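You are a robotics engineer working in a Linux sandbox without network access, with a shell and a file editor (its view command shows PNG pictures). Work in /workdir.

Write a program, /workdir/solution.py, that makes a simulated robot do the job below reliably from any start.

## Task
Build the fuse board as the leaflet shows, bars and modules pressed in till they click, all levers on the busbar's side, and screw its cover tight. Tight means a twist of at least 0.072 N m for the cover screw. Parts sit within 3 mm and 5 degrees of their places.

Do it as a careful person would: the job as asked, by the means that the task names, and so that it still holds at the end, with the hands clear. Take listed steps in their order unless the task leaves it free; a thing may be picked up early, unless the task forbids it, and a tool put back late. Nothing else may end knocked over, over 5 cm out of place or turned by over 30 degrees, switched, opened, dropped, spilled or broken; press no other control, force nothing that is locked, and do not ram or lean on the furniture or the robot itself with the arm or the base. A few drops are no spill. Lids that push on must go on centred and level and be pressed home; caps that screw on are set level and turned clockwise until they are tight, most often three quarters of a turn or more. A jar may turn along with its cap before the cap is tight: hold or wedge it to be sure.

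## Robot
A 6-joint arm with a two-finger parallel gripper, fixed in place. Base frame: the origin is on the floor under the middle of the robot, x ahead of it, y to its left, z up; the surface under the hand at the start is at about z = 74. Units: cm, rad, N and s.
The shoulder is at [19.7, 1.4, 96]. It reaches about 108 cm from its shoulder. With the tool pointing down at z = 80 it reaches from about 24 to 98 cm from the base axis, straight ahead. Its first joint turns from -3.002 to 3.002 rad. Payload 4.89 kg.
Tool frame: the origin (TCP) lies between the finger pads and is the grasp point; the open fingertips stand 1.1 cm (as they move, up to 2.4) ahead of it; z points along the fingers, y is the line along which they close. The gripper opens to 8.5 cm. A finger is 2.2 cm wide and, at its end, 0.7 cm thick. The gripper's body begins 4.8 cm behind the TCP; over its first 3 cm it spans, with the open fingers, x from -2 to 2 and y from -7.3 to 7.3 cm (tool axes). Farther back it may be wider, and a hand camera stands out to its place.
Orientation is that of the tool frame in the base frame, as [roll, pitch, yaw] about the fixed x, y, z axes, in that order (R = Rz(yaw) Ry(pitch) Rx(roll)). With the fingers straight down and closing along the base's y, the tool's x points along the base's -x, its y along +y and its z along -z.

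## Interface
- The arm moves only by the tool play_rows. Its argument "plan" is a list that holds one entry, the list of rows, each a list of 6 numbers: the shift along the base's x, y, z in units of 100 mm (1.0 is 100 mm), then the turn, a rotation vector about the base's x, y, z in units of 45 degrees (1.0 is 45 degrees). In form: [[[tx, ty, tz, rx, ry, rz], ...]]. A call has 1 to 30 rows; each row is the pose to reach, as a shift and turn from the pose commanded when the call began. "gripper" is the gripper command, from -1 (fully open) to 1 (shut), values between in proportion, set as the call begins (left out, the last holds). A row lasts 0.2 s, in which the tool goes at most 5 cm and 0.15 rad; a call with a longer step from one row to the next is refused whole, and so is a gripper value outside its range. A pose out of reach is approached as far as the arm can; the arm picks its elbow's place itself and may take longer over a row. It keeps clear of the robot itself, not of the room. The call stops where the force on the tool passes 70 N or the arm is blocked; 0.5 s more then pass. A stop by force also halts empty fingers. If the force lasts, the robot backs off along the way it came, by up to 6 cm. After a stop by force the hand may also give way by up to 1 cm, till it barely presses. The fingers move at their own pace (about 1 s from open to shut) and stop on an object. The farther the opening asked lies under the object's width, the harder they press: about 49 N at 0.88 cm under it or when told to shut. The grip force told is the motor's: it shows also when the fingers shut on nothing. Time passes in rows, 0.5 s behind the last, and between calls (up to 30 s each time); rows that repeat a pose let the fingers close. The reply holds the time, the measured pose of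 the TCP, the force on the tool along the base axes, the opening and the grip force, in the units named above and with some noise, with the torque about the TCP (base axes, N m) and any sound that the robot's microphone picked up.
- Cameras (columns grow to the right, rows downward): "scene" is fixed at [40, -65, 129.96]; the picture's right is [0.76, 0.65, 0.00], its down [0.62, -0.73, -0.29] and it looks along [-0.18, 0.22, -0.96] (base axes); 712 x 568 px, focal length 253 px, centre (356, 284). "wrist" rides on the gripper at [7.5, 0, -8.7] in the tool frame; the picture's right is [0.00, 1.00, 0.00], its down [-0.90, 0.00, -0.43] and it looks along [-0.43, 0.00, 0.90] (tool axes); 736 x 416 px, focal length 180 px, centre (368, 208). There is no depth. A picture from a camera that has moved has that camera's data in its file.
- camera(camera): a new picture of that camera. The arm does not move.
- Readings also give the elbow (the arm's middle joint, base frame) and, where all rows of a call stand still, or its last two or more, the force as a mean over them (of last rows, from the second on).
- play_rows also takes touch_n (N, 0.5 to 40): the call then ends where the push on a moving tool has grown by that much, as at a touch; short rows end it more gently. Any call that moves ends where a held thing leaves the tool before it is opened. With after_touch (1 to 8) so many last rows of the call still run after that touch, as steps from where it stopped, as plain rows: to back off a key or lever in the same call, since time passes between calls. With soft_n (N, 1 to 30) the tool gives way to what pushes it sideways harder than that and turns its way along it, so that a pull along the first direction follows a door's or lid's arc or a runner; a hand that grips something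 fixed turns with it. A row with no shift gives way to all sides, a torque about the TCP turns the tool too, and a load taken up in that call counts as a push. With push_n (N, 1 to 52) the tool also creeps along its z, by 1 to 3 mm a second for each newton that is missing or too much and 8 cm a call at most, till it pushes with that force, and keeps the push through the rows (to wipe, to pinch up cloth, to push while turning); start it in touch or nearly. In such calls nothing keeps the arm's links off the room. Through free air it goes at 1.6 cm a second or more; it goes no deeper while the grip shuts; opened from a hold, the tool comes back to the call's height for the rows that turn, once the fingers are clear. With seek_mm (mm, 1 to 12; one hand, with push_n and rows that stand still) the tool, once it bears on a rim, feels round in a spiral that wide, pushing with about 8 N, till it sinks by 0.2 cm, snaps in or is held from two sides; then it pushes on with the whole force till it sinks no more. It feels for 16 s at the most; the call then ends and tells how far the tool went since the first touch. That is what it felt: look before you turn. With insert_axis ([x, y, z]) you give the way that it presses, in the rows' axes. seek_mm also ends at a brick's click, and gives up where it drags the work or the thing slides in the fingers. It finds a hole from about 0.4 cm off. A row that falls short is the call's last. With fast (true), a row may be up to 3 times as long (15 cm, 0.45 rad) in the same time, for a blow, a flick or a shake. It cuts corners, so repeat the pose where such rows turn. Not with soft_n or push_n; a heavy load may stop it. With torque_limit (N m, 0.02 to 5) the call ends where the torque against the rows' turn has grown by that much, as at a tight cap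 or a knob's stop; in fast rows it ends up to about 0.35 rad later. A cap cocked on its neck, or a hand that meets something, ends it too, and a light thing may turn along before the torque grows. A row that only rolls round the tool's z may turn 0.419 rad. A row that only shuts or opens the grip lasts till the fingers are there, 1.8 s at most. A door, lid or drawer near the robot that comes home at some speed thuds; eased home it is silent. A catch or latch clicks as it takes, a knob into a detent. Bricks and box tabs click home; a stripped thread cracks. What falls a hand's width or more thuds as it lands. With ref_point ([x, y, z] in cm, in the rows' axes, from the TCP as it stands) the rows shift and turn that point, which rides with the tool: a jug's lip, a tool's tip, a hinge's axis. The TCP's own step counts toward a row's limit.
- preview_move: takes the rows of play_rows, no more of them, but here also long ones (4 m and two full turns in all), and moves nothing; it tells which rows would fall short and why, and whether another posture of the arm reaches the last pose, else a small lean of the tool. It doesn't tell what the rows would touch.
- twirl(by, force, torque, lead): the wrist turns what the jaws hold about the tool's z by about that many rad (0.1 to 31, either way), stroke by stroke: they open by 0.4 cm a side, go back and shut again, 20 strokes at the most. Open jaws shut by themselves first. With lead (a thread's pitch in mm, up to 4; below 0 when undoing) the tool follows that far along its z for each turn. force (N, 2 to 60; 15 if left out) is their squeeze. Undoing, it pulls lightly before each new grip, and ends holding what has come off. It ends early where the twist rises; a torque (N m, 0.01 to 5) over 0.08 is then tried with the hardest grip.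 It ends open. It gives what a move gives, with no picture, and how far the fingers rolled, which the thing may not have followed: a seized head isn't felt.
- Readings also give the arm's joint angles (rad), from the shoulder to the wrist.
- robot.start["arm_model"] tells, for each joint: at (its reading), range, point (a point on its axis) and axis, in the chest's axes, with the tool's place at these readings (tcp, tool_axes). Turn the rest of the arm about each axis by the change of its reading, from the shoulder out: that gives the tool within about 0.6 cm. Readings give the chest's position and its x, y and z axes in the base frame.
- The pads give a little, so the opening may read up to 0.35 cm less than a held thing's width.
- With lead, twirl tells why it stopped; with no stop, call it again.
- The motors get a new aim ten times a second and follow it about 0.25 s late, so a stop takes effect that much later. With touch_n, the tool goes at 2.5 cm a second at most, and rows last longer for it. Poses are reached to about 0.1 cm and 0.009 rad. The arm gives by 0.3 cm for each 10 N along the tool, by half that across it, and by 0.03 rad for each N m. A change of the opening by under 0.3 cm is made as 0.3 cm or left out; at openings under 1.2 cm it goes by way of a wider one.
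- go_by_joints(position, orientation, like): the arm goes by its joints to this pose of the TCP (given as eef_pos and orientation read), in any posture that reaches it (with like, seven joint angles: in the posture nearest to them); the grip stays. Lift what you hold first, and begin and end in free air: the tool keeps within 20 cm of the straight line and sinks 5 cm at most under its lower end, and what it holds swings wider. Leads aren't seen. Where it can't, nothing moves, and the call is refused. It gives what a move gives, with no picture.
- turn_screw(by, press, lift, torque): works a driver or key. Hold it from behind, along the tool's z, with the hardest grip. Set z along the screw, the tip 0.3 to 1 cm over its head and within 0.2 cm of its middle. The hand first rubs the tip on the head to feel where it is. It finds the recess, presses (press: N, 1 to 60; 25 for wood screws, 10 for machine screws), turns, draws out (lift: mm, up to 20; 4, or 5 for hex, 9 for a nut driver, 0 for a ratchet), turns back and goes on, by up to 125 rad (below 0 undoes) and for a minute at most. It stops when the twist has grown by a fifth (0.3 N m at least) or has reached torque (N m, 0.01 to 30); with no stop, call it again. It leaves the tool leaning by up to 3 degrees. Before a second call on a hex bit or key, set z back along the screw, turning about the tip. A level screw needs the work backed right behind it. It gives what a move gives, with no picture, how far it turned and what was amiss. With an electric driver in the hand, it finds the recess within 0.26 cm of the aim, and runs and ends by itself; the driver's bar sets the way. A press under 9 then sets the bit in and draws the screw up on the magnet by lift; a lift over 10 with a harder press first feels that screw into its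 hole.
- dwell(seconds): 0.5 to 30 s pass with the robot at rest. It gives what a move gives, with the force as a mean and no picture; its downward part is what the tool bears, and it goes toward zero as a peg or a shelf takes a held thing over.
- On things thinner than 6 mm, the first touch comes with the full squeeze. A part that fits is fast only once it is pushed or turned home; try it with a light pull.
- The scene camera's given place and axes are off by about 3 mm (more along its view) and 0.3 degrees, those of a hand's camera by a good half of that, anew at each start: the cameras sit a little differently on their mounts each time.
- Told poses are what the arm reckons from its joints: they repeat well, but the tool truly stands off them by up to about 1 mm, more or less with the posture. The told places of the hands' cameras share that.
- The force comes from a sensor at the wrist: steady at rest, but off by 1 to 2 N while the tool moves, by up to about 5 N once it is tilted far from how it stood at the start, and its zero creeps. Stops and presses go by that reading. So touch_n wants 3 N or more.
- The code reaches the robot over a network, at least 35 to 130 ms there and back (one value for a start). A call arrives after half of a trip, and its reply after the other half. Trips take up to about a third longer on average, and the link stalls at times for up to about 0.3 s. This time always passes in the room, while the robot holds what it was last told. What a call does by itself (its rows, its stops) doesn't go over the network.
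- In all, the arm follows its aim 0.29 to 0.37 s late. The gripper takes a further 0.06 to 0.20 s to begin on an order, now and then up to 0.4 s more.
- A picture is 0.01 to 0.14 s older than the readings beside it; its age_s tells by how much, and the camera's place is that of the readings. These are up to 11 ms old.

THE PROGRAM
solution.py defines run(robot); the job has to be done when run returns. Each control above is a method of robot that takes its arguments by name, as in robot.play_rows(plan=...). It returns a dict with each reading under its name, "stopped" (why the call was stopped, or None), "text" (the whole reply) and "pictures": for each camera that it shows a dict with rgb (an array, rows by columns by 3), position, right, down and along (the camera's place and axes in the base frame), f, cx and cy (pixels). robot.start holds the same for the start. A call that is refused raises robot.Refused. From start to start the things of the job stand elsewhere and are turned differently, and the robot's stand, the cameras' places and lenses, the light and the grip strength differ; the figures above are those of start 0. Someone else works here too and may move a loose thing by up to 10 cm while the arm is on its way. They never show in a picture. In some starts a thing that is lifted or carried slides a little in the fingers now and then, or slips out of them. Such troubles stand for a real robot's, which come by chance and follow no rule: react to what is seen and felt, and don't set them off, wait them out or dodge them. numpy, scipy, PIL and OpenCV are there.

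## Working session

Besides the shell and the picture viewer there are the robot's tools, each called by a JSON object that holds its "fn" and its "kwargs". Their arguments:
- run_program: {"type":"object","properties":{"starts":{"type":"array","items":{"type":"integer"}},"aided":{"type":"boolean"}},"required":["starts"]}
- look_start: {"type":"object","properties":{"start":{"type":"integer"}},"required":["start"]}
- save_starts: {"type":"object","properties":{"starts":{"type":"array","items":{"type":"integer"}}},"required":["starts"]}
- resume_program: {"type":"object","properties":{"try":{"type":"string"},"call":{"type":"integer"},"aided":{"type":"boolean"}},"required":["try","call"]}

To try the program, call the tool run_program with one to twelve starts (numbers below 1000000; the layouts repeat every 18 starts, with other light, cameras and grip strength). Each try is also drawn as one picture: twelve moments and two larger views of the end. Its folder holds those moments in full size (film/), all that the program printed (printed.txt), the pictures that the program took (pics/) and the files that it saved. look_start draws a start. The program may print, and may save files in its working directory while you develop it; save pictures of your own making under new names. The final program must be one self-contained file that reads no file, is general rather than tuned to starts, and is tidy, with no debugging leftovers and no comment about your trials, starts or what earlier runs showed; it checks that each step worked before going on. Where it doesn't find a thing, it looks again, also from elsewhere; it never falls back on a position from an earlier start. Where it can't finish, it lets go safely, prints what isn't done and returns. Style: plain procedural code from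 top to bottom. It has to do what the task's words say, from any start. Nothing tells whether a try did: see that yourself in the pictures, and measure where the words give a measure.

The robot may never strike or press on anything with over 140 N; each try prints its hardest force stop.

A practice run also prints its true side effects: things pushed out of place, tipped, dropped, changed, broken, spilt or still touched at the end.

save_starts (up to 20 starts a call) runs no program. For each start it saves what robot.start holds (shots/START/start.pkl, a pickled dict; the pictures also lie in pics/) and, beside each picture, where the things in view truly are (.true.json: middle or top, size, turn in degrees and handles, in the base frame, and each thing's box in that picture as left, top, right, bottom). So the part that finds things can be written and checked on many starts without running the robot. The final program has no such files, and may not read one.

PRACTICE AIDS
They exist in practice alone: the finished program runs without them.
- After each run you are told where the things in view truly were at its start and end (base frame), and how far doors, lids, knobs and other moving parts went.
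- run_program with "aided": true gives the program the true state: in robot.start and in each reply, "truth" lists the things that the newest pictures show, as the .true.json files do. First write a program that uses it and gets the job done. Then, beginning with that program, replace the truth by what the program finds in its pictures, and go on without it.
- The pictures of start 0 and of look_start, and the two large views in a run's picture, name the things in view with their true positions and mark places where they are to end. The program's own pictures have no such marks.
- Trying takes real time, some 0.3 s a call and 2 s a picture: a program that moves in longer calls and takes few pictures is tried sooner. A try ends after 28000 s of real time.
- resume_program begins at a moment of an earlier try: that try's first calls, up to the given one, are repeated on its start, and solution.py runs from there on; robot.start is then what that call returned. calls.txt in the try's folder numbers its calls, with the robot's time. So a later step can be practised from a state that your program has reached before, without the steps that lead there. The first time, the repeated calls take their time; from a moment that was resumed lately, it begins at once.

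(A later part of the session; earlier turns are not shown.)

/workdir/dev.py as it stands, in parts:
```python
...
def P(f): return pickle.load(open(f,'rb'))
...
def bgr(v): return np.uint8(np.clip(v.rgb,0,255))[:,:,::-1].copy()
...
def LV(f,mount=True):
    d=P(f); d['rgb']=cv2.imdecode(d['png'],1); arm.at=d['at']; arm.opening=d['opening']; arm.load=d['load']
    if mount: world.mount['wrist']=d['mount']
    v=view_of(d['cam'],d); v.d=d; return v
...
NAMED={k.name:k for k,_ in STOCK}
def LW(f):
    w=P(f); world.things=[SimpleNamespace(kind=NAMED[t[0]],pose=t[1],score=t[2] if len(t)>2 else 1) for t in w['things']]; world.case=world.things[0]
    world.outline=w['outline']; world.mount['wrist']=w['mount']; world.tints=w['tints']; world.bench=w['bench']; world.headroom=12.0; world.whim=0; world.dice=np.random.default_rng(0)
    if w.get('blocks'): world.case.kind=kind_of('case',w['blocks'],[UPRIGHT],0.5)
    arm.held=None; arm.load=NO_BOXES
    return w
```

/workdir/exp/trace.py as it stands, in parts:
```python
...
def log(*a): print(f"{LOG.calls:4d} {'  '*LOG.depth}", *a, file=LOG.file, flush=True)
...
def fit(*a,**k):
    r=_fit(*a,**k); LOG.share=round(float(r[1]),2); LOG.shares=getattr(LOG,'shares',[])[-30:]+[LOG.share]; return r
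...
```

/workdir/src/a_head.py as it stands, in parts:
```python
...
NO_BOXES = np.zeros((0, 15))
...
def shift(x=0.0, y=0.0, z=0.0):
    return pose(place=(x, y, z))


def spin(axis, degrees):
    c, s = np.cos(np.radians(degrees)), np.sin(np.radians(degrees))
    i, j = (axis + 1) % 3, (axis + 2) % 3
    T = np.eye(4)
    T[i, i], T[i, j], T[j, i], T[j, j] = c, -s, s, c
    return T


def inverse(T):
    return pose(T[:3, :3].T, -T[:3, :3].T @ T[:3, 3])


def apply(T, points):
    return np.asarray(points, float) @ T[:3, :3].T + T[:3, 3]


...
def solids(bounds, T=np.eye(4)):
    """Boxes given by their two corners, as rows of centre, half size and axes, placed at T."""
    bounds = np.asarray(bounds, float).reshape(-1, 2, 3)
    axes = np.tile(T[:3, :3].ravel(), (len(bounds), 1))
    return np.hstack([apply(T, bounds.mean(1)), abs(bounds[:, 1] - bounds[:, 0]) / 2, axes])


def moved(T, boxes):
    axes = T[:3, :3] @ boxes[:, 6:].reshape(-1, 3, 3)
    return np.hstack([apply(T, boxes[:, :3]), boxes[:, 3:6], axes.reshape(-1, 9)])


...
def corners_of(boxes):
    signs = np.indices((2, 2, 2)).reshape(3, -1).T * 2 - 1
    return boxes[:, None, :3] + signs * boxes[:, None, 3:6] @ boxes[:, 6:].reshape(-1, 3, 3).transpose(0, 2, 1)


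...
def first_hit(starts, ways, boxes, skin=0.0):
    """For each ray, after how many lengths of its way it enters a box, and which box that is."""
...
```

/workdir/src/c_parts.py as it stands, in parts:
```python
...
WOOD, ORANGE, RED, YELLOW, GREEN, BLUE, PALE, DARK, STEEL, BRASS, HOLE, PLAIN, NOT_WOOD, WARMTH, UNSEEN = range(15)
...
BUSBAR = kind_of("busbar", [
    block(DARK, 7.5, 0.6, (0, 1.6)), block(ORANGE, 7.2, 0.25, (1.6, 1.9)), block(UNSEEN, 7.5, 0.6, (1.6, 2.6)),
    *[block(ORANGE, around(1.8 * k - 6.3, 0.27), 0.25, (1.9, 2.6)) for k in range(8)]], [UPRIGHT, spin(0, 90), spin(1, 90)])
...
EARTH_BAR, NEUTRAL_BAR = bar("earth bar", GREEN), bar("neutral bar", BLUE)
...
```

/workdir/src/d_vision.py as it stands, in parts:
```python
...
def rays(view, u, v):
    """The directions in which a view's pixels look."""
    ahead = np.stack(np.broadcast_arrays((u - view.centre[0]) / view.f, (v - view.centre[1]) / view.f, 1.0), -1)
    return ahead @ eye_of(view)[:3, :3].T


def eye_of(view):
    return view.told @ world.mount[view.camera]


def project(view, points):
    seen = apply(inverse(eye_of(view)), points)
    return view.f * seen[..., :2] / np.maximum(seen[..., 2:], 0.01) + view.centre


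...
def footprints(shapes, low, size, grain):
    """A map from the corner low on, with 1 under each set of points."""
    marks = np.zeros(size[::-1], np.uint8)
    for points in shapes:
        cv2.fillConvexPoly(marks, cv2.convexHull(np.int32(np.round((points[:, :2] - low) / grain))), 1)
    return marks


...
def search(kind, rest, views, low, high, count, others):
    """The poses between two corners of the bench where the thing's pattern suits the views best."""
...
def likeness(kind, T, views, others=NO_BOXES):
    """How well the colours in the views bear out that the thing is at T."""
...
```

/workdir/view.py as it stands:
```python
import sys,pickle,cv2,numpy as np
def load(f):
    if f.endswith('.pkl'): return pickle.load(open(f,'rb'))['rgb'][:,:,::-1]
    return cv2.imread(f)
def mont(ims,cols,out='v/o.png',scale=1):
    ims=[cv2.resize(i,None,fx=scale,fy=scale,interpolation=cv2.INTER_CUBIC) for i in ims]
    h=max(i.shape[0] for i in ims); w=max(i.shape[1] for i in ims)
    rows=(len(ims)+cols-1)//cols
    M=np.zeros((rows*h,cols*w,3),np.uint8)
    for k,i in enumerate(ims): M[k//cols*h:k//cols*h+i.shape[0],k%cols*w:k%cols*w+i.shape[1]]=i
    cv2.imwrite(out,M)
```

View /workdir/v/o.png

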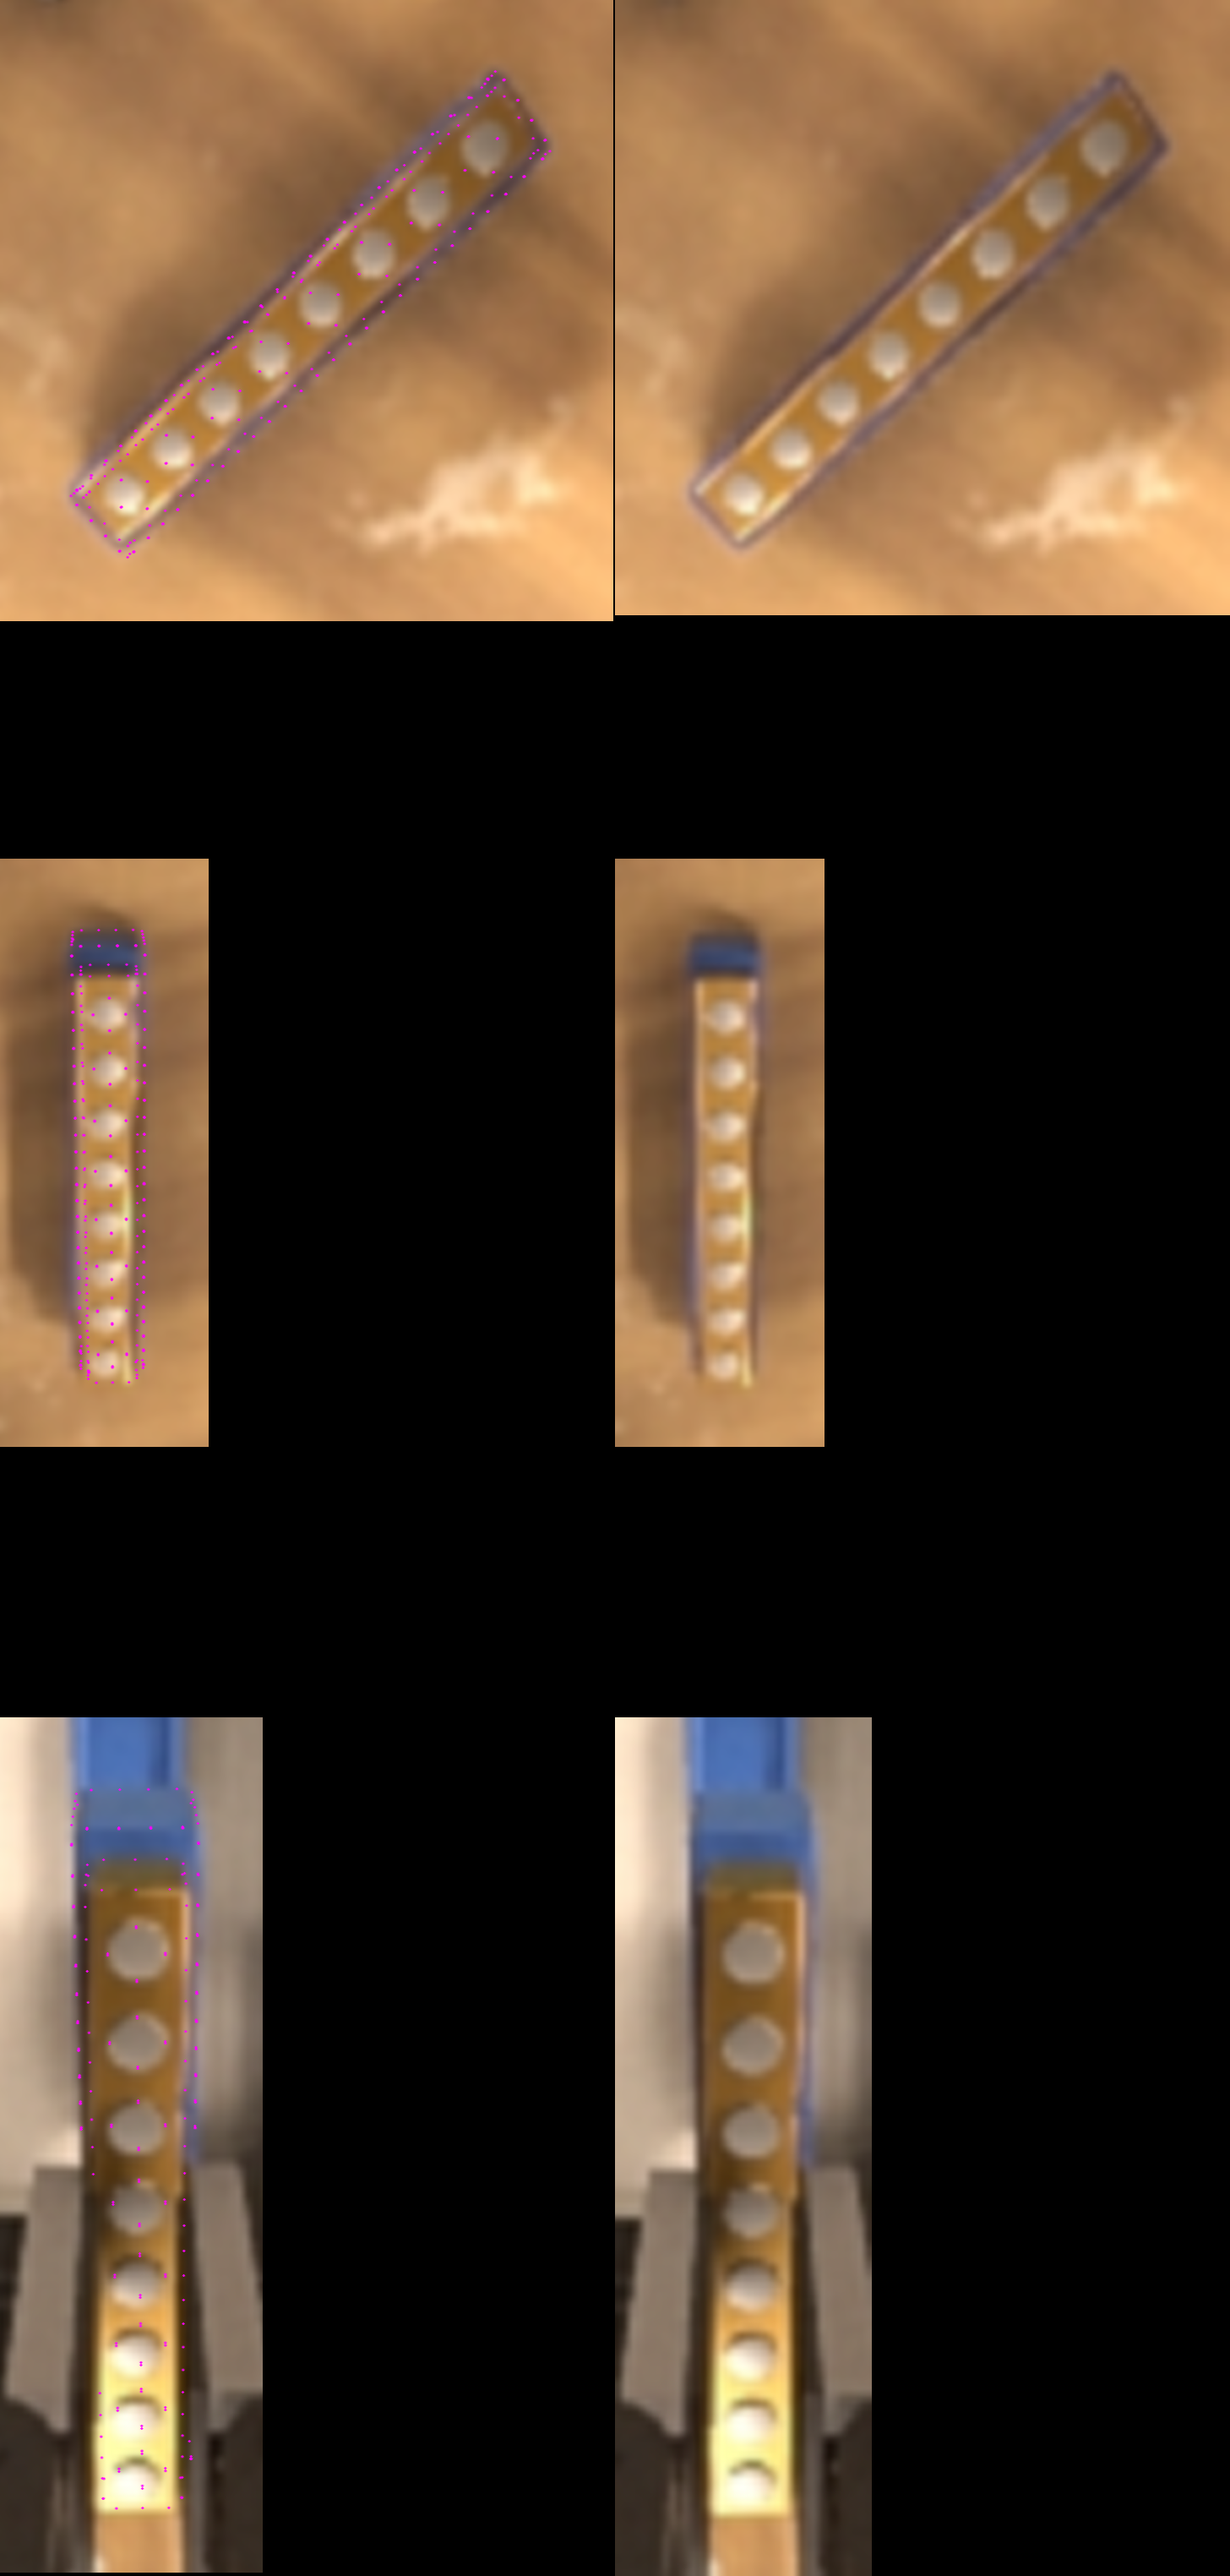

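```bash
cd /workdir && f(){ sed -n "$2" runs/033_start$1/log.txt | grep -v " find \| neighbours \|put done\|  touch " | awk '/ tap /{n++; if(n>5) next} !/ tap /{n=0} {print}' | sed 's/  */ /g' | cut -c1-150; }; echo == 61; f 61 '1,$p' | awk '$1>=55 && $1<=460' | grep -v "plan\| pick "; echo == 54; f 54 '1,$p' | awk '($1>=45 && $1<=51) || ($1>=90 && $1<=135) || ($1>=840 && $1<=1035)' | grep -v " pick "
```

```text
== 61
 56 confirm screw False view 23 [ 17.59 -42.16 74.42] yaw 75.0 up [-0.99 0. 0.17] 
 59 confirm screw True view 24 [71.67 16.84 74.42] yaw 137.7 up [-0.99 0. 0.17] 
 59 survey DONE t 177 real 140 cpu 41
 61 confirm busbar True view 25 [ 39.24 -23.72 74.6 ] yaw 50.7 up [0. 1. 0.] err [0.05 0.06 0. ] tyaw 50.0 tilt 90
 64 refit busbar True 0.91 view 26 moved [ 0.06 -0.09] 0.0 err [ 0.11 -0.03 0. ] tyaw 50.0 tilt 90
 73 grip [0.75, 0.76] view 27 changed [-0.06 0.05 -0. ] 0.0 err [-0.07 -0.03 -0.03] tyaw -137.0 tilt 89
 84 confirm busbar True view 28 [ 24.85 -60.95 81.5 ] yaw -132.6 up [-1. 0. 0.] err [0.07 0.09 0. ] tyaw 45.0 tilt 90
 87 refit busbar True 0.74 view 29 moved [-0. -0.26] 0.7 err [ 0.05 -0.16 0. ] tyaw 45.0 tilt 90
 98 grip [0.58, 0.54] view 30 changed [-0.01 -0. -0. ] 0.0 err [-0.03 -0.03 0.05] tyaw 37.0 tilt 1
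 98 refit case True 0.78 view 30 moved [-0. 0.04] 0.0 err [-0.05 0.13 0. ] tyaw -143.0 tilt 0
 102 tap 0.26 at [-1.79 -6.31 3.51] F [-2.8 0.9 -0.8]
 105 tap 0.53 at [-1.78 -6.59 3.78] F [ 0. -0.3 -0.4]
 108 tap 0.53 at [-1.84 -6.78 3.78] F [0.3 0.1 0.1]
 111 tap 0.22 at [-1.8 -6.39 3.47] F [ 0.7 -2.7 -1.9]
 114 tap 0.55 at [-1.73 -6.75 3.8 ] F [ 0. 0. -0.5]
 200 seat TROUBLE the busbar did not go into its place
 200 install TROUBLE the busbar did not go into its place
 204 grip [0.53, 0.53] view 31 changed [-0. 0.08 -0. ] 0.0 err [-0.07 -0.2 -0.02] tyaw -11.0 tilt 90
 214 recover done
 217 confirm case True view 32 [ 57.79 -34.82 74. ] yaw -142.6 up [0. 0. 1.] err [-0.01 0.08 0. ] tyaw -143.0 tilt 0
 219 confirm busbar True view 33 [ 24.9 -61.02 81.5 ] yaw -131.3 up [-1. 0. 0.] err [0.04 0.11 0. ] tyaw 46.0 tilt 90
 222 refit busbar True 0.8 view 34 moved [-0.02 -0.32] 2.9 err [-0.03 -0.17 0. ] tyaw 46.0 tilt 90
 232 grip [0.48, 0.54] view 35 changed [ 0.02 0.07 -0. ] 0.0 err [0.05 0.03 0.19] tyaw -143.0 tilt 0
 232 refit case True 0.77 view 35 moved [ 0.06 -0.02] 0.1 err [0.05 0.06 0. ] tyaw -143.0 tilt 0
 237 tap 0.57 at [-1.83 -6.16 3.82] F [-0.2 0.2 -0.7]
 241 tap 0.25 at [-1.82 -6.44 3.5 ] F [ 1.2 -0.9 -0.7]
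 246 . [ 55.33 -28.57 80.58] F [ 1.05 -1.29 13.4 ] w 1.21 None ['heard: snap']
 247 press True z 6.58
 247 seat busbar h 0.10 off [0.01 0.16]
 251 install DONE busbar t 512 real 361 cpu 45
 253 confirm neutral bar True view 36 [ 13.38 -55.67 74.6 ] yaw -169.8 up [0. 1. 0.] err [-0.03 0.13 0. ] tyaw -170.0 tilt 90
 256 refit neutral bar True 0.79 view 37 moved [0.05 0.07] 0.1 err [0.02 0.2 0. ] tyaw -170.0 tilt 90
 267 grip [0.77, 0.74] view 38 changed [ 0.03 -0.01 0. ] 0.0 err [-0.02 0.11 0.14] tyaw -30.0 tilt 0
 277 confirm neutral bar True view 39 [ 71.04 -17.05 74. ] yaw -29.7 up [0. 0. 1.] err [-0.06 0.05 0.02] tyaw -30.0 tilt 0
 280 refit neutral bar True 0.73 view 40 moved [0.05 0.06] 0.1 err [-0.02 0.11 0.02] tyaw -30.0 tilt 0
 291 grip [0.67, 0.69] view 41 changed [-0.07 0.01 -0. ] 0.0 err [0.02 0.15 0.02] tyaw 38.0 tilt 1
 291 refit case True 0.65 view 41 moved [-0.23 0.06] 0.1 err [-0.17 0.13 0. ] tyaw -143.0 tilt 0
 295 tap 0.55 at [5.62 7.03 3.8 ] F [ 0.5 0.1 -0.3]
 298 tap 0.33 at [5.55 6.59 3.58] F [ 2.2 1.5 -1. ]
 303 . [ 57.19 -43.46 81.26] F [2.97 2.08 8.89] w 0.88 None ['heard: snap']
 304 press True z 7.26
 304 seat neutral bar h 0.03 off [-0.05 0.02]
 308 install DONE neutral bar t 625 real 429 cpu 47
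 311 confirm earth bar True view 42 [ 28.15 -43.76 74.6 ] yaw -47.7 up [0. 1. 0.] err [-0.05 0.02 0. ] tyaw -48.0 tilt 90
 314 refit earth bar True 0.61 view 43 moved [-0.05 -0.07] 0.6 err [-0.09 -0.06 0. ] tyaw -48.0 tilt 90
 324 grip [0.78, 0.75] view 44 changed [-0.04 0.08 0. ] 0.0 err [ 0.12 -0.02 0.05] tyaw -165.0 tilt 1
 334 confirm earth bar True view 45 [ 14.58 -56.18 74. ] yaw 15.4 up [0. 0. 1.] err [2.68 0.82 0.02] tyaw -165.0 tilt 0
 337 refit earth bar True 0.45 view 46 moved [-0.5 -0.21] 0.5 err [2.18 0.61 0.02] tyaw -165.0 tilt 0
 347 grip [0.41, 0.47] view 47 changed [-0.04 -0.02 -0. ] 0.0 err [-1.79 -1.3 -0.1 ] tyaw 38.0 tilt 1
 347 refit case True 0.59 view 47 moved [ 0.04 -0.08] 0.1 err [-0.03 0.05 0. ] tyaw -143.0 tilt 0
 351 tap 0.43 at [-5.61 7.11 3.68] F [ 0.2 -0.5 0.1]
 354 tap 0.40 at [-5.62 6.66 3.65] F [-0.1 -0.7 0.1]
 357 tap 0.42 at [-5.68 6.48 3.67] F [ 0.2 -0.4 -0.3]
 360 tap 0.42 at [-5.67 6.75 3.67] F [ 0. 0.4 -0.7]
 363 tap 0.42 at [-5.48 6.48 3.67] F [-0.1 -0.4 0.2]
 450 seat TROUBLE the earth bar did not go into its place
 450 install TROUBLE the earth bar did not go into its place
 454 grip [0.37, 0.48] view 48 changed [0. 0. 0.] 0.0 err [ 2.02 0.61 -0.11] tyaw -164.0 tilt 0
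== 54
 45 confirm screw True view 19 [ 59.52 -21.03 74.42] yaw -1.9 up [-0.99 0. 0.17] 
 45 survey DONE t 141 real 120 cpu 33
 47 confirm busbar True view 20 [ 43.25 -36.76 74. ] yaw 42.4 up [0. 0. 1.] err [-1.75 -1.56 0. ] tyaw -138.0 tilt 0
 47 plan busbar last True w 1.2 back [0. 0. 1.] open 2.8/2.1 to [ 69.57 -46.16 77.25] yaw 125.8 up [0. 0. 1.] q [-0.8 0.9 1.2 2.1 1.6 0.1]
 50 refit busbar True 0.66 view 21 moved [-0.46 -0.43] 0.3 err [-2.21 -1.99 0. ] tyaw -138.0 tilt 0
 50 install TROUBLE the busbar is no longer where it was seen
 51 recover done
 92 refit neutral bar True 0.9 view 27 moved [0.05 0.02] 0.1 err [ 0.05 -0.04 0. ] tyaw 38.0 tilt 90
 102 grip [0.59, 0.68] view 28 changed [0.05 0.02 0. ] 0.0 err [-0.05 0.09 -0. ] tyaw 90.0 tilt 0
 112 confirm neutral bar True view 29 [89.11 8.01 74. ] yaw 89.8 up [0. 0. 1.] err [0.01 0.11 0.02] tyaw 90.0 tilt 0
 112 plan neutral bar last True w 0.9 back [0. 0. 1.] open 2.5/2.5 to [ 54.53 -47.85 77.25] yaw 125.8 up [0. 0. 1.] q [-1. 0.7 1.6 2.2 1.6 -0. ]
 116 refit neutral bar True 0.43 view 30 moved [-0. -0.5] 0.0 err [ 0.01 -0.39 0.02] tyaw 90.0 tilt 0
 126 grip [0.47, 0.62] view 31 changed [-0.04 0.06 0. ] 0.0 err [ 0.36 -0.37 0.02] tyaw 126.0 tilt 0
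 126 refit case True 0.66 view 31 moved [0.01 0. ] 0.1 err [-0.03 0.07 0. ] tyaw 126.0 tilt 0
 130 tap 0.48 at [5.61 7.05 3.73] F [ 0. -0.2 0.1]
 133 tap 0.46 at [5.61 6.59 3.71] F [ 0. -1. 0.4]
 840 install DONE green lever breaker t 1699 real 1145 cpu 51
 842 confirm green lever breaker True view 87 [ 48.7 -84.23 74. ] yaw -166.1 up [0. 0. 1.] err [-0. -0.03 -0.03] tyaw -166.0 tilt 0
 842 plan green lever breaker last False w 1.76 back [ 0. -0.26 0.97] open 3.4/3.4 to [ 39. -57.02 74. ] yaw 120.0 up [0. 0. 1.] q [-1.1 0.7 1.7 2.3 1
 845 refit green lever breaker True 0.87 view 88 moved [0.06 0.04] 0.2 err [ 0.06 0.01 -0.03] tyaw -166.0 tilt 0
 854 . [ 48.65 -83.71 92. ] F [-1.1 1.3 -0.6] w 0.0 stopped in row 4: the held thing left the tool; the commanded pose is now the measured one []
 854 put TROUBLE the arm was stopped on its way: stopped in row 4: the held thing left the tool; the commanded pose is now the measured one
 854 install TROUBLE the arm was stopped on its way: stopped in row 4: the held thing left the tool; the commanded pose is now the measured one
 855 recover done
 857 confirm case True view 89 [ 63.11 -48.51 74. ] yaw 125.6 up [0. 0. 1.] err [0.01 0.09 0. ] tyaw 126.0 tilt 0
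 859 confirm green lever breaker True view 90 [ 48.69 -85.88 74. ] yaw -161.2 up [0. 0. 1.] err [-0.01 0.02 -0.03] tyaw -161.0 tilt 0
 859 plan green lever breaker last False w 1.76 back [ 0. -0.26 0.97] open 3.4/3.4 to [ 39. -57.02 74. ] yaw 150.0 up [0. 0. 1.] q [-1.2 0.6 1.8 2.6 1
 862 refit green lever breaker True 0.88 view 91 moved [0.03 0.04] 0.0 err [ 0.02 0.06 -0.03] tyaw -161.0 tilt 0
 871 grip [0.7, 0.7] view 92 changed [ 0.01 -0.04 -0. ] 0.0 err [ 0.06 0.04 -0.03] tyaw 150.0 tilt 0
 881 confirm green lever breaker True view 93 [ 38.96 -57.07 74. ] yaw 149.8 up [0. 0. 1.] err [ 0.06 0.03 -0.03] tyaw 150.0 tilt 0
 881 plan green lever breaker last True w 4.44 back [0. 0. 1.] open 6.0/6.0 to [ 67.27 -54.33 76.5 ] yaw 125.6 up [0. 0. 1.] q [-0.9 0.9 1. 1.9 1.6 0.
 884 refit green lever breaker True 0.84 view 94 moved [ 0.02 -0. ] 0.0 err [ 0.08 0.02 -0.03] tyaw 150.0 tilt 0
 893 grip [0.78, 0.77] view 95 changed [-0.02 0.03 0. ] 0.0 err [ 0.09 -0.03 -0.04] tyaw 126.0 tilt 0
 893 refit case True 0.6 view 95 moved [0.04 0. ] 0.1 err [0.05 0.09 0. ] tyaw 126.0 tilt 0
 897 tap 0.54 at [-7.21 0.46 3.04] F [-1.2 1.1 1.2]
 900 tap 0.14 at [-7.22 -0.03 2.64] F [-0.6 1.4 1.3]
 908 . [ 67.65 -54.8 83.72] F [-2.91 3.57 22.44] w 4.48 None ['heard: snap']
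 909 press True z 9.72
 909 seat green lever breaker h 0.03 off [-0.08 -0.02]
 913 install DONE green lever breaker t 1850 real 1239 cpu 53
 915 confirm blanking module True view 96 [ 62.51 -24.63 74.88] yaw 29.3 up [-1. 0. 0.] err [ 0.04 0.07 -0.02] tyaw 29.0 tilt 90
 915 plan blanking module last False w 4.44 back [-0.71 0. 0.71] open 6.0/6.0 to [ 39. -57.02 74. ] yaw -105.0 up [0. 0. 1.] q [-1. 0.8 2. 3.4 2.1 0.6
 918 refit blanking module True 0.87 view 97 moved [ 0.05 -0.02] 0.2 err [ 0.09 0.06 -0.02] tyaw 29.0 tilt 90
 928 grip [0.41, 0.78] view 98 changed [ 0.27 -0.05 0.03] 4.0 err [0.01 0.21 0.08] tyaw 75.0 tilt 1
 938 confirm blanking module True view 99 [ 39.06 -56.97 74. ] yaw -105.5 up [0. 0. 1.] err [ 0.06 0.03 -0.03] tyaw 75.0 tilt 0
 938 plan blanking module last True w 4.44 back [0. 0. 1.] open 6.0/6.0 to [ 68.4 -55.82 76.5 ] yaw -54.4 up [0. 0. 1.] q [-0.9 1. 0.9 1.9 1.6 0.1]
 941 refit blanking module True 0.73 view 100 moved [-0.04 -0. ] 0.9 err [ 0.02 0.03 -0.03] tyaw 75.0 tilt 0
 950 grip [0.77, 0.53] view 101 changed [-0.02 0.01 0. ] 0.0 err [0.05 0.01 0.02] tyaw 125.0 tilt 0
 950 refit case True 0.63 view 101 moved [-0.01 -0. ] 0.0 err [0.04 0.09 0. ] tyaw 126.0 tilt 0
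 954 tap 1.39 at [-9.09 0.51 3.89] F [-0.5 0.1 0.8]
 959 tap 1.70 at [-9.05 0.48 4.2 ] F [-0.1 0.6 0.6]
 964 tap 2.09 at [-8.88 0.47 4.59] F [-0.6 1. 0.6]
 967 tap 1.66 at [-9. 0.45 4.16] F [-0.8 1.8 0.9]
 971 tap 1.93 at [-9.17 0.41 4.43] F [-1.2 2. 1.1]
 972 seat TROUBLE the blanking module did not go into its place
 972 install TROUBLE the blanking module did not go into its place
 975 grip [0.84, 0.83] view 102 changed [ 0.02 -0.07 -0. ] 0.0 err [-0.02 -0.05 -0.04] tyaw 75.0 tilt 0
 984 recover done
 986 confirm case True view 103 [ 63.01 -48.37 74. ] yaw 125.5 up [0. 0. 1.] err [0.01 0.03 0. ] tyaw 126.0 tilt 0
 988 confirm blanking module True view 104 [ 39.15 -56.97 74. ] yaw -105.4 up [0. 0. 1.] err [ 0.05 0.03 -0.03] tyaw 75.0 tilt 0
 988 plan blanking module last True w 4.44 back [0. 0. 1.] open 6.0/6.0 to [ 68.23 -55.7 76.5 ] yaw -54.5 up [0. 0. 1.] q [-0.9 1. 0.9 1.9 1.6 0.1]
 991 refit blanking module True 0.76 view 105 moved [ 0.01 -0.03] 0.9 err [ 0.05 0. -0.03] tyaw 75.0 tilt 0
1000 grip [0.73, 0.75] view 106 changed [ 0.01 0. -0. ] 0.0 err [0.01 0.03 0.06] tyaw 125.0 tilt 0
1000 refit case True 0.64 view 106 moved [0.03 0.01] 0.0 err [0.04 0.04 0. ] tyaw 126.0 tilt 0
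1006 tap 1.62 at [-9.02 0.4 4.12] F [-0.6 1.1 0.6]
1011 tap 1.93 at [-9.01 0.42 4.43] F [-0.5 0.2 0.5]
1016 tap 2.25 at [-8.99 0.42 4.75] F [-0.6 0.5 0.3]
1019 tap 0.54 at [-9.1 0.44 3.04] F [-0.7 1.5 0.9]
1022 tap 0.17 at [-9.04 -0. 2.67] F [-1.1 1.4 1. ]
1028 . [ 68.56 -56.14 83.69] F [-4.68 5.4 17.41] w 4.48 None ['heard: snap']
1029 press True z 9.69
1029 seat blanking module h 0.04 off [-0.01 0.03]
1033 install DONE blanking module t 2078 real 1381 cpu 55
1035 confirm cover True view 107 [ 85.86 -29.28 74. ] yaw -131.8 up [0. 0. 1.] err [0.06 0.02 0. ] tyaw -132.0 tilt 0
1035 plan cover last True w 6.62 back [0. 0. 1.] open 8.2/8.2 to [ 63.04 -48.36 80.6 ] yaw 125.5 up [0. 0. 1.] q [-0.9 0.8 1.3 2.1 1.6 0.1]
```

```bash
cd /workdir && cat >> dev.py <<'E'
def crop(v,pts,s=4,pad=12):
    uv=project(v,pts); lo=np.maximum(np.int32(uv.min(0)-pad),0); hi=np.int32(uv.max(0)+pad)
    return cv2.resize(bgr(v)[lo[1]:hi[1],lo[0]:hi[0]],None,fx=s,fy=s,interpolation=cv2.INTER_CUBIC)
def cropsh(v,c,pts,s=4,pad=12):
    uv=project(v,pts); lo=np.maximum(np.int32(uv.min(0)-pad),0); hi=np.int32(uv.max(0)+pad)
    return cv2.resize(np.dstack([v.shades[c]]*3)[lo[1]:hi[1],lo[0]:hi[0]],None,fx=s,fy=s,interpolation=cv2.INTER_NEAREST)
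def truth(v,name,near=None):
    m=[q for q in v.d['truth'] if name in q['name']]
    return m[0] if near is None else min(m,key=lambda q:np.linalg.norm(q['centre']-near))
E
cat > t16.py <<'E'
from dev import *
ims=[]
for d,n,kind,cs in (('runs/033_start54/',20,BUSBAR,(DARK,ORANGE)),('runs/033_start61/',45,EARTH_BAR,(BRASS,PLAIN))):
    LW(sorted(glob.glob(d+'state_*'))[0])
    v=LV(d+f'view_{n:03d}.pkl')
    q=truth(v,kind.name)
    T=shift(*q['centre'])@spin(2,q['yaw'])@shift(z=-kind.middle[2]); pts=apply(T,kind.points)
    ims+=[crop(v,pts,2)]+[cropsh(v,c,pts,2) for c in cs]
    print([ (round(float(likeness(kind,T@shift(s),[v])),2),round(float(fit(kind,T@shift(s),[v])[1]),2)) for s in np.arange(-3,3.1,0.5)])
    print([ (apply(inverse(T),t[:3,3]).round(2)) for t in search(kind,kind.rests[0],[v],T[:2,3]-3,T[:2,3]+3,7,NO_BOXES)])
mont(ims,3)
E
python t16.py;python -c "
import cv2; print(cv2.imread('/workdir/v/o.png').shape)"
```

```text
[(0.74, 0.68), (0.75, 0.72), (0.46, 0.76), (0.41, 0.74), (0.4, 0.77), (0.26, 0.8), (0.28, 0.88), (0.38, 0.82), (0.3, 0.78), (0.44, 0.75), (0.45, 0.73), (0.26, 0.72), (0.31, 0.66)]
[array([-0.35, -0.02,  0.  ]), array([-0.35, -0.02,  0.  ]), array([ 3.36, -0.  ,  0.  ])]
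[(0.43, 0.33), (0.28, 0.37), (0.59, 0.56), (0.17, 0.39), (0.76, 0.6), (0.18, 0.58), (0.77, 0.7), (0.37, 0.54), (0.53, 0.42), (0.59, 0.5), (0.34, 0.38), (0.63, 0.45), (0.2, 0.32)]
[array([-0.  ,  0.  ,  0.02]), array([-0.  ,  0.  ,  0.02]), array([3.67, 2.12, 0.02]), array([ 0.8 , -2.8 ,  0.02]), array([-1.19, -2.53,  0.02]), array([0.41, 2.48, 0.02]), array([-1.19, -2.53,  0.02])]
(204, 948, 3)
```

View /workdir/v/o.png

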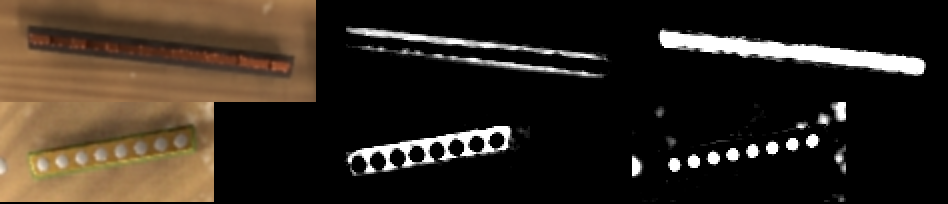

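```bash
cd /workdir && cat > t17.py <<'E'
from dev import *
def along_length(kind,T,view,others,wl=1.0,wc=3.0,reach=3.0):
    shifts=np.arange(-reach,reach+.01,0.1)
    low,high=kind.points.min(0)-(reach+.3,.1,.1),kind.points.max(0)+(reach+.3,.1,.1)
    corners=project(view,corners_of(solids([low,high],T))[0])
    pixels=np.argwhere(footprints([corners],(0,0),view.weight.shape[::-1],1)&(view.weight>0))[:,::-1]
    pixels=pixels[::1+len(pixels)//2500]
    eye,ways=eye_of(view)[:3,3],rays(view,*pixels.T)
    r,g,b=np.log(view.rgb[pixels[:,1],pixels[:,0]].T+15)
    looks=[wc*(r-g),wc*(b-g),wl*g]
    def explained(s):
        far,index=first_hit(eye,ways,moved(T@shift(s),kind.boxes))
        labels=np.where(np.isinf(far),0,index+1)
        return sum((np.bincount(labels,l)**2/np.maximum(np.bincount(labels),1)).sum() for l in looks)
    return max(shifts,key=explained)
res={}
for d in sorted(glob.glob('runs/033_start*')):
    LW(sorted(glob.glob(d+'/state_*'))[0])
    for f in sorted(glob.glob(d+'/view_*'))[15:]:
        dd=P(f)
        if dd['cam']!='wrist': continue
        todo=[(NAMED[n],T) for n,T in dd['things'] if n in('busbar','earth bar','neutral bar') and not (dd['held'] and dd['held'][0]==n) and np.linalg.norm((T[:3,3]-dd['position'])[:2])<12 and abs(T[2,0])<.5]
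        if not todo: continue
        v=LV(f)
        for kind,T in todo:
            m=[q for q in dd['truth'] if kind.name in q['name']]
            if not m: continue
            e=apply(inverse(T),m[0]['centre'])-kind.middle
            if abs(e[1])>.25 or abs(e[2])>.25 or abs(e[0])>3.5: continue
            T=T@shift(e[0])
            out=[round(along_length(kind,T@shift(0.93),v,NO_BOXES,wl,wc)+.93,2) for wl,wc in((1,3),(1,1),(0,1),(1,0))]
            res.setdefault((kind.name[:3]=='bus',T[2,2]>.5),[]).append(out)
            if max(np.abs(out[:1]))>.2: print(f,kind.name,T[2,2]>.5,out)
for k,r in res.items(): r=np.abs(r); print(k,len(r),np.median(r,0),r.max(0))
E
time python t17.py
```

```text
runs/033_start54/view_023.pkl busbar True [np.float64(0.23), np.float64(0.23), np.float64(0.23), np.float64(0.13)]
runs/033_start54/view_043.pkl neutral bar True [np.float64(-0.27), np.float64(-0.17), np.float64(0.83), np.float64(-0.07)]
runs/033_start58/view_038.pkl neutral bar True [np.float64(0.33), np.float64(0.23), np.float64(0.33), np.float64(0.23)]
runs/033_start65/view_028.pkl earth bar False [np.float64(-2.07), np.float64(-2.07), np.float64(-2.07), np.float64(-2.07)]
runs/033_start65/view_036.pkl earth bar False [np.float64(-2.07), np.float64(-2.07), np.float64(-1.77), np.float64(-2.07)]
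runs/033_start65/view_039.pkl neutral bar True [np.float64(0.23), np.float64(0.13), np.float64(0.23), np.float64(0.13)]
(True, np.True_) 6 [0.07 0.2  0.07 0.2 ] [0.23 0.53 0.23 3.83]
(False, np.False_) 23 [0.07 0.07 0.07 0.63] [2.07 2.07 2.07 2.07]
(False, np.True_) 29 [0.07 0.13 0.07 0.37] [0.33 3.53 0.93 3.63]
(True, np.False_) 6 [0.05 0.15 0.03 0.2 ] [0.13 0.43 0.07 0.43]
real	0m8.012s
user	0m7.968s
sys	0m0.171s
```

```bash
cd /workdir && sed 's/  */ /g' runs/033_start65/log.txt | awk '$1>=565 && $1<=625' | cut -c1-170; sed 's/  */ /g' runs/033_start54/log.txt | awk '$1>=1060' | cut -c1-210 | grep -v neighbours
```

```text
 565 press True z 9.70
 565 seat orange lever breaker h 0.03 off [-0.03 -0. ]
 569 install DONE orange lever breaker t 1214 real 791 cpu 53
 571 find orange lever breaker [(0.91, [48.3, -61.1])]
 571 confirm orange lever breaker True view 74 [ 48.28 -61.14 74. ] yaw -107.0 up [0. 0. 1.] err [ 0.08 0.06 -0.03] tyaw -107.0 tilt 0
 571 neighbours [0.73, 0.8, 0.92] True
 571 plan orange lever breaker last True w 4.44 back [0. 0. 1.] open 6.0/6.0 to [ 63.45 -35.28 76.5 ] yaw -135.1 up [0. 0. 1.] q [-0.7 0.6 1.6 2.2 1.6 1.6]
 574 refit orange lever breaker True 0.86 view 75 moved [-0.01 -0.01] 0.0 err [ 0.06 0.05 -0.03] tyaw -107.0 tilt 0
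 581 pick orange lever breaker w 4.48 grip 64.0
 582 . [ 59.51 -45.19 93.39] F [-0.4 -1. -0.1] w 0.0 stopped in row 10: the held thing left the tool; the commanded pose is now the measured one ['heard: thud']
 582 install TROUBLE the arm was stopped on its way: stopped in row 10: the held thing left the tool; the commanded pose is now the measured one
 583 recover done
 585 find case []
 585 confirm case False view 76 [ 63.49 -35.24 74. ] yaw -135.1 up [0. 0. 1.] err [ 0.09 0.16 -0. ] tyaw -135.0 tilt 0
 589 find case []
 614 find case []
1063 install DONE cover t 2139 real 1428 cpu 56
1065 find screw [(0.51, [58.4, -20.9])]
1065 confirm screw True view 110 [ 58.43 -20.88 74.42] yaw 170.0 up [-0.99 0. 0.17] 
1065 plan screw last False w 0.8 back [-0.99 0. 0.17] open 2.4/2.4 to [ 31.57 -61.17 74.42] yaw -15.0 up [-0.99 0. 0.17] q [-1.4 0.7 1.7 2.4 1.6 2. ]
1068 refit screw True 0.55 view 111 moved [ 0.2 -0.04] 12.4 
1075 touch 0.27 over aim; z 2.37 F [-1.3 0.8 1.1]
1078 pick screw w 0.93 grip 37.9
1081 grip [0.55, 0.4] view 112 changed [0.12 0.01 0. ] 0.0 
1085 touch 0.52 over aim; z 2.42 F [-0.7 1. 1.2]
1090 put done
1092 find screw [(0.54, [31.7, -61.2])]
1092 confirm screw True view 113 [ 31.73 -61.2 74.42] yaw -10.7 up [-0.99 0. 0.17] 
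1092 plan screw last True w 0.8 back [-0.28 -0. 0.96] open 2.4/1.7 to [ 56.2 -38.83 82.55] yaw -99.5 up [0. 0. 1.] q [-0.8 0.5 1.8 2.5 1.8 1. ]
1095 refit screw True 0.38 view 114 moved [-0.52 0.03] 8.5 
1101 touch 0.27 over aim; z 1.98 F [-1.5 0.8 3.1]
1104 pick screw w 0.93 grip 37.9
1107 grip [0.52, 0.69] view 115 changed [-0.02 -0.06 0. ] 0.0 
1107 refit case True 0.65 view 115 moved [ 0.1 -0.07] 0.4 err [0.01 0.08 0. ] tyaw 126.0 tilt 0
1112 tap 0.02 at [11.62 -0. 8.57] F [-1.4 0.9 1. ]
1112 seat screw h 0.02 off [-0.07 0. ]
1116 install DONE screw t 2263 real 1495 cpu 57
1118 find screw [(0.4, [80.7, 1.1])]
1118 confirm screw True view 116 [80.71 1.13 74.42] yaw 15.9 up [-0.99 0. 0.17] 
1118 plan screw None
1118 install TROUBLE there is no way to take the screw
1119 recover done
1121 find case [(0.89, [63.0, -48.4])]
1121 confirm case True view 117 [ 63.03 -48.44 74. ] yaw 125.9 up [0. 0. 1.] err [-0.07 0.06 0. ] tyaw 126.0 tilt 0
1123 find screw [(0.38, [79.7, 0.7])]
1123 confirm screw True view 118 [79.75 0.72 74.42] yaw -153.9 up [-0.99 0. 0.17] 
1123 plan screw None
1123 install TROUBLE there is no way to take the screw
1124 recover done
1126 find case [(0.88, [63.0, -48.4])]
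1126 confirm case True view 119 [ 63.03 -48.41 74. ] yaw 125.9 up [0. 0. 1.] err [-0.07 0.09 0. ] tyaw 126.0 tilt 0
1128 find screw [(0.43, [79.6, 0.6])]
1128 confirm screw True view 120 [79.61 0.64 74.42] yaw -152.2 up [-0.99 0. 0.17] 
1128 plan screw None
1128 install TROUBLE there is no way to take the screw
1129 recover done
```

```bash
cd /workdir && cat > t16.py <<'E'
from dev import *
ims=[]
d='runs/033_start54/'
LW(d+'state_1115.pkl')
for n in (110,111,113,114,116,118):
    v=LV(d+f'view_{n:03d}.pkl')
    c=min([T for nme,T in v.d['things'] if nme=='screw'],key=lambda T:np.linalg.norm(T[:2,3]-v.d['position'][:2]))
    print(n,[ (q['name'],q['centre'],q.get('yaw')) for q in v.d['truth'] if 'screw' in q['name']], (v.d['position']-c[:3,3]).round(1))
    pts=apply(c,[(0,0,-.6)])
    ims+=[crop(v,pts,4,22)]
    ims+=[cropsh(v,STEEL,pts,4,22)]
mont(ims[::2]+ims[1::2],6)
E
python t16.py; grep -n "screw" starts.txt | head -8
```

```text
110 [] [-0.5  0.1 15.9]
111 [] [-7.4  1.3 21.5]
113 [] [-0.6  0.2 15.9]
114 [] [ 6.2 -1.1 23.6]
116 [] [ 0.5  0.3 15.8]
118 [] [-0.6 -0.1 15.8]
```

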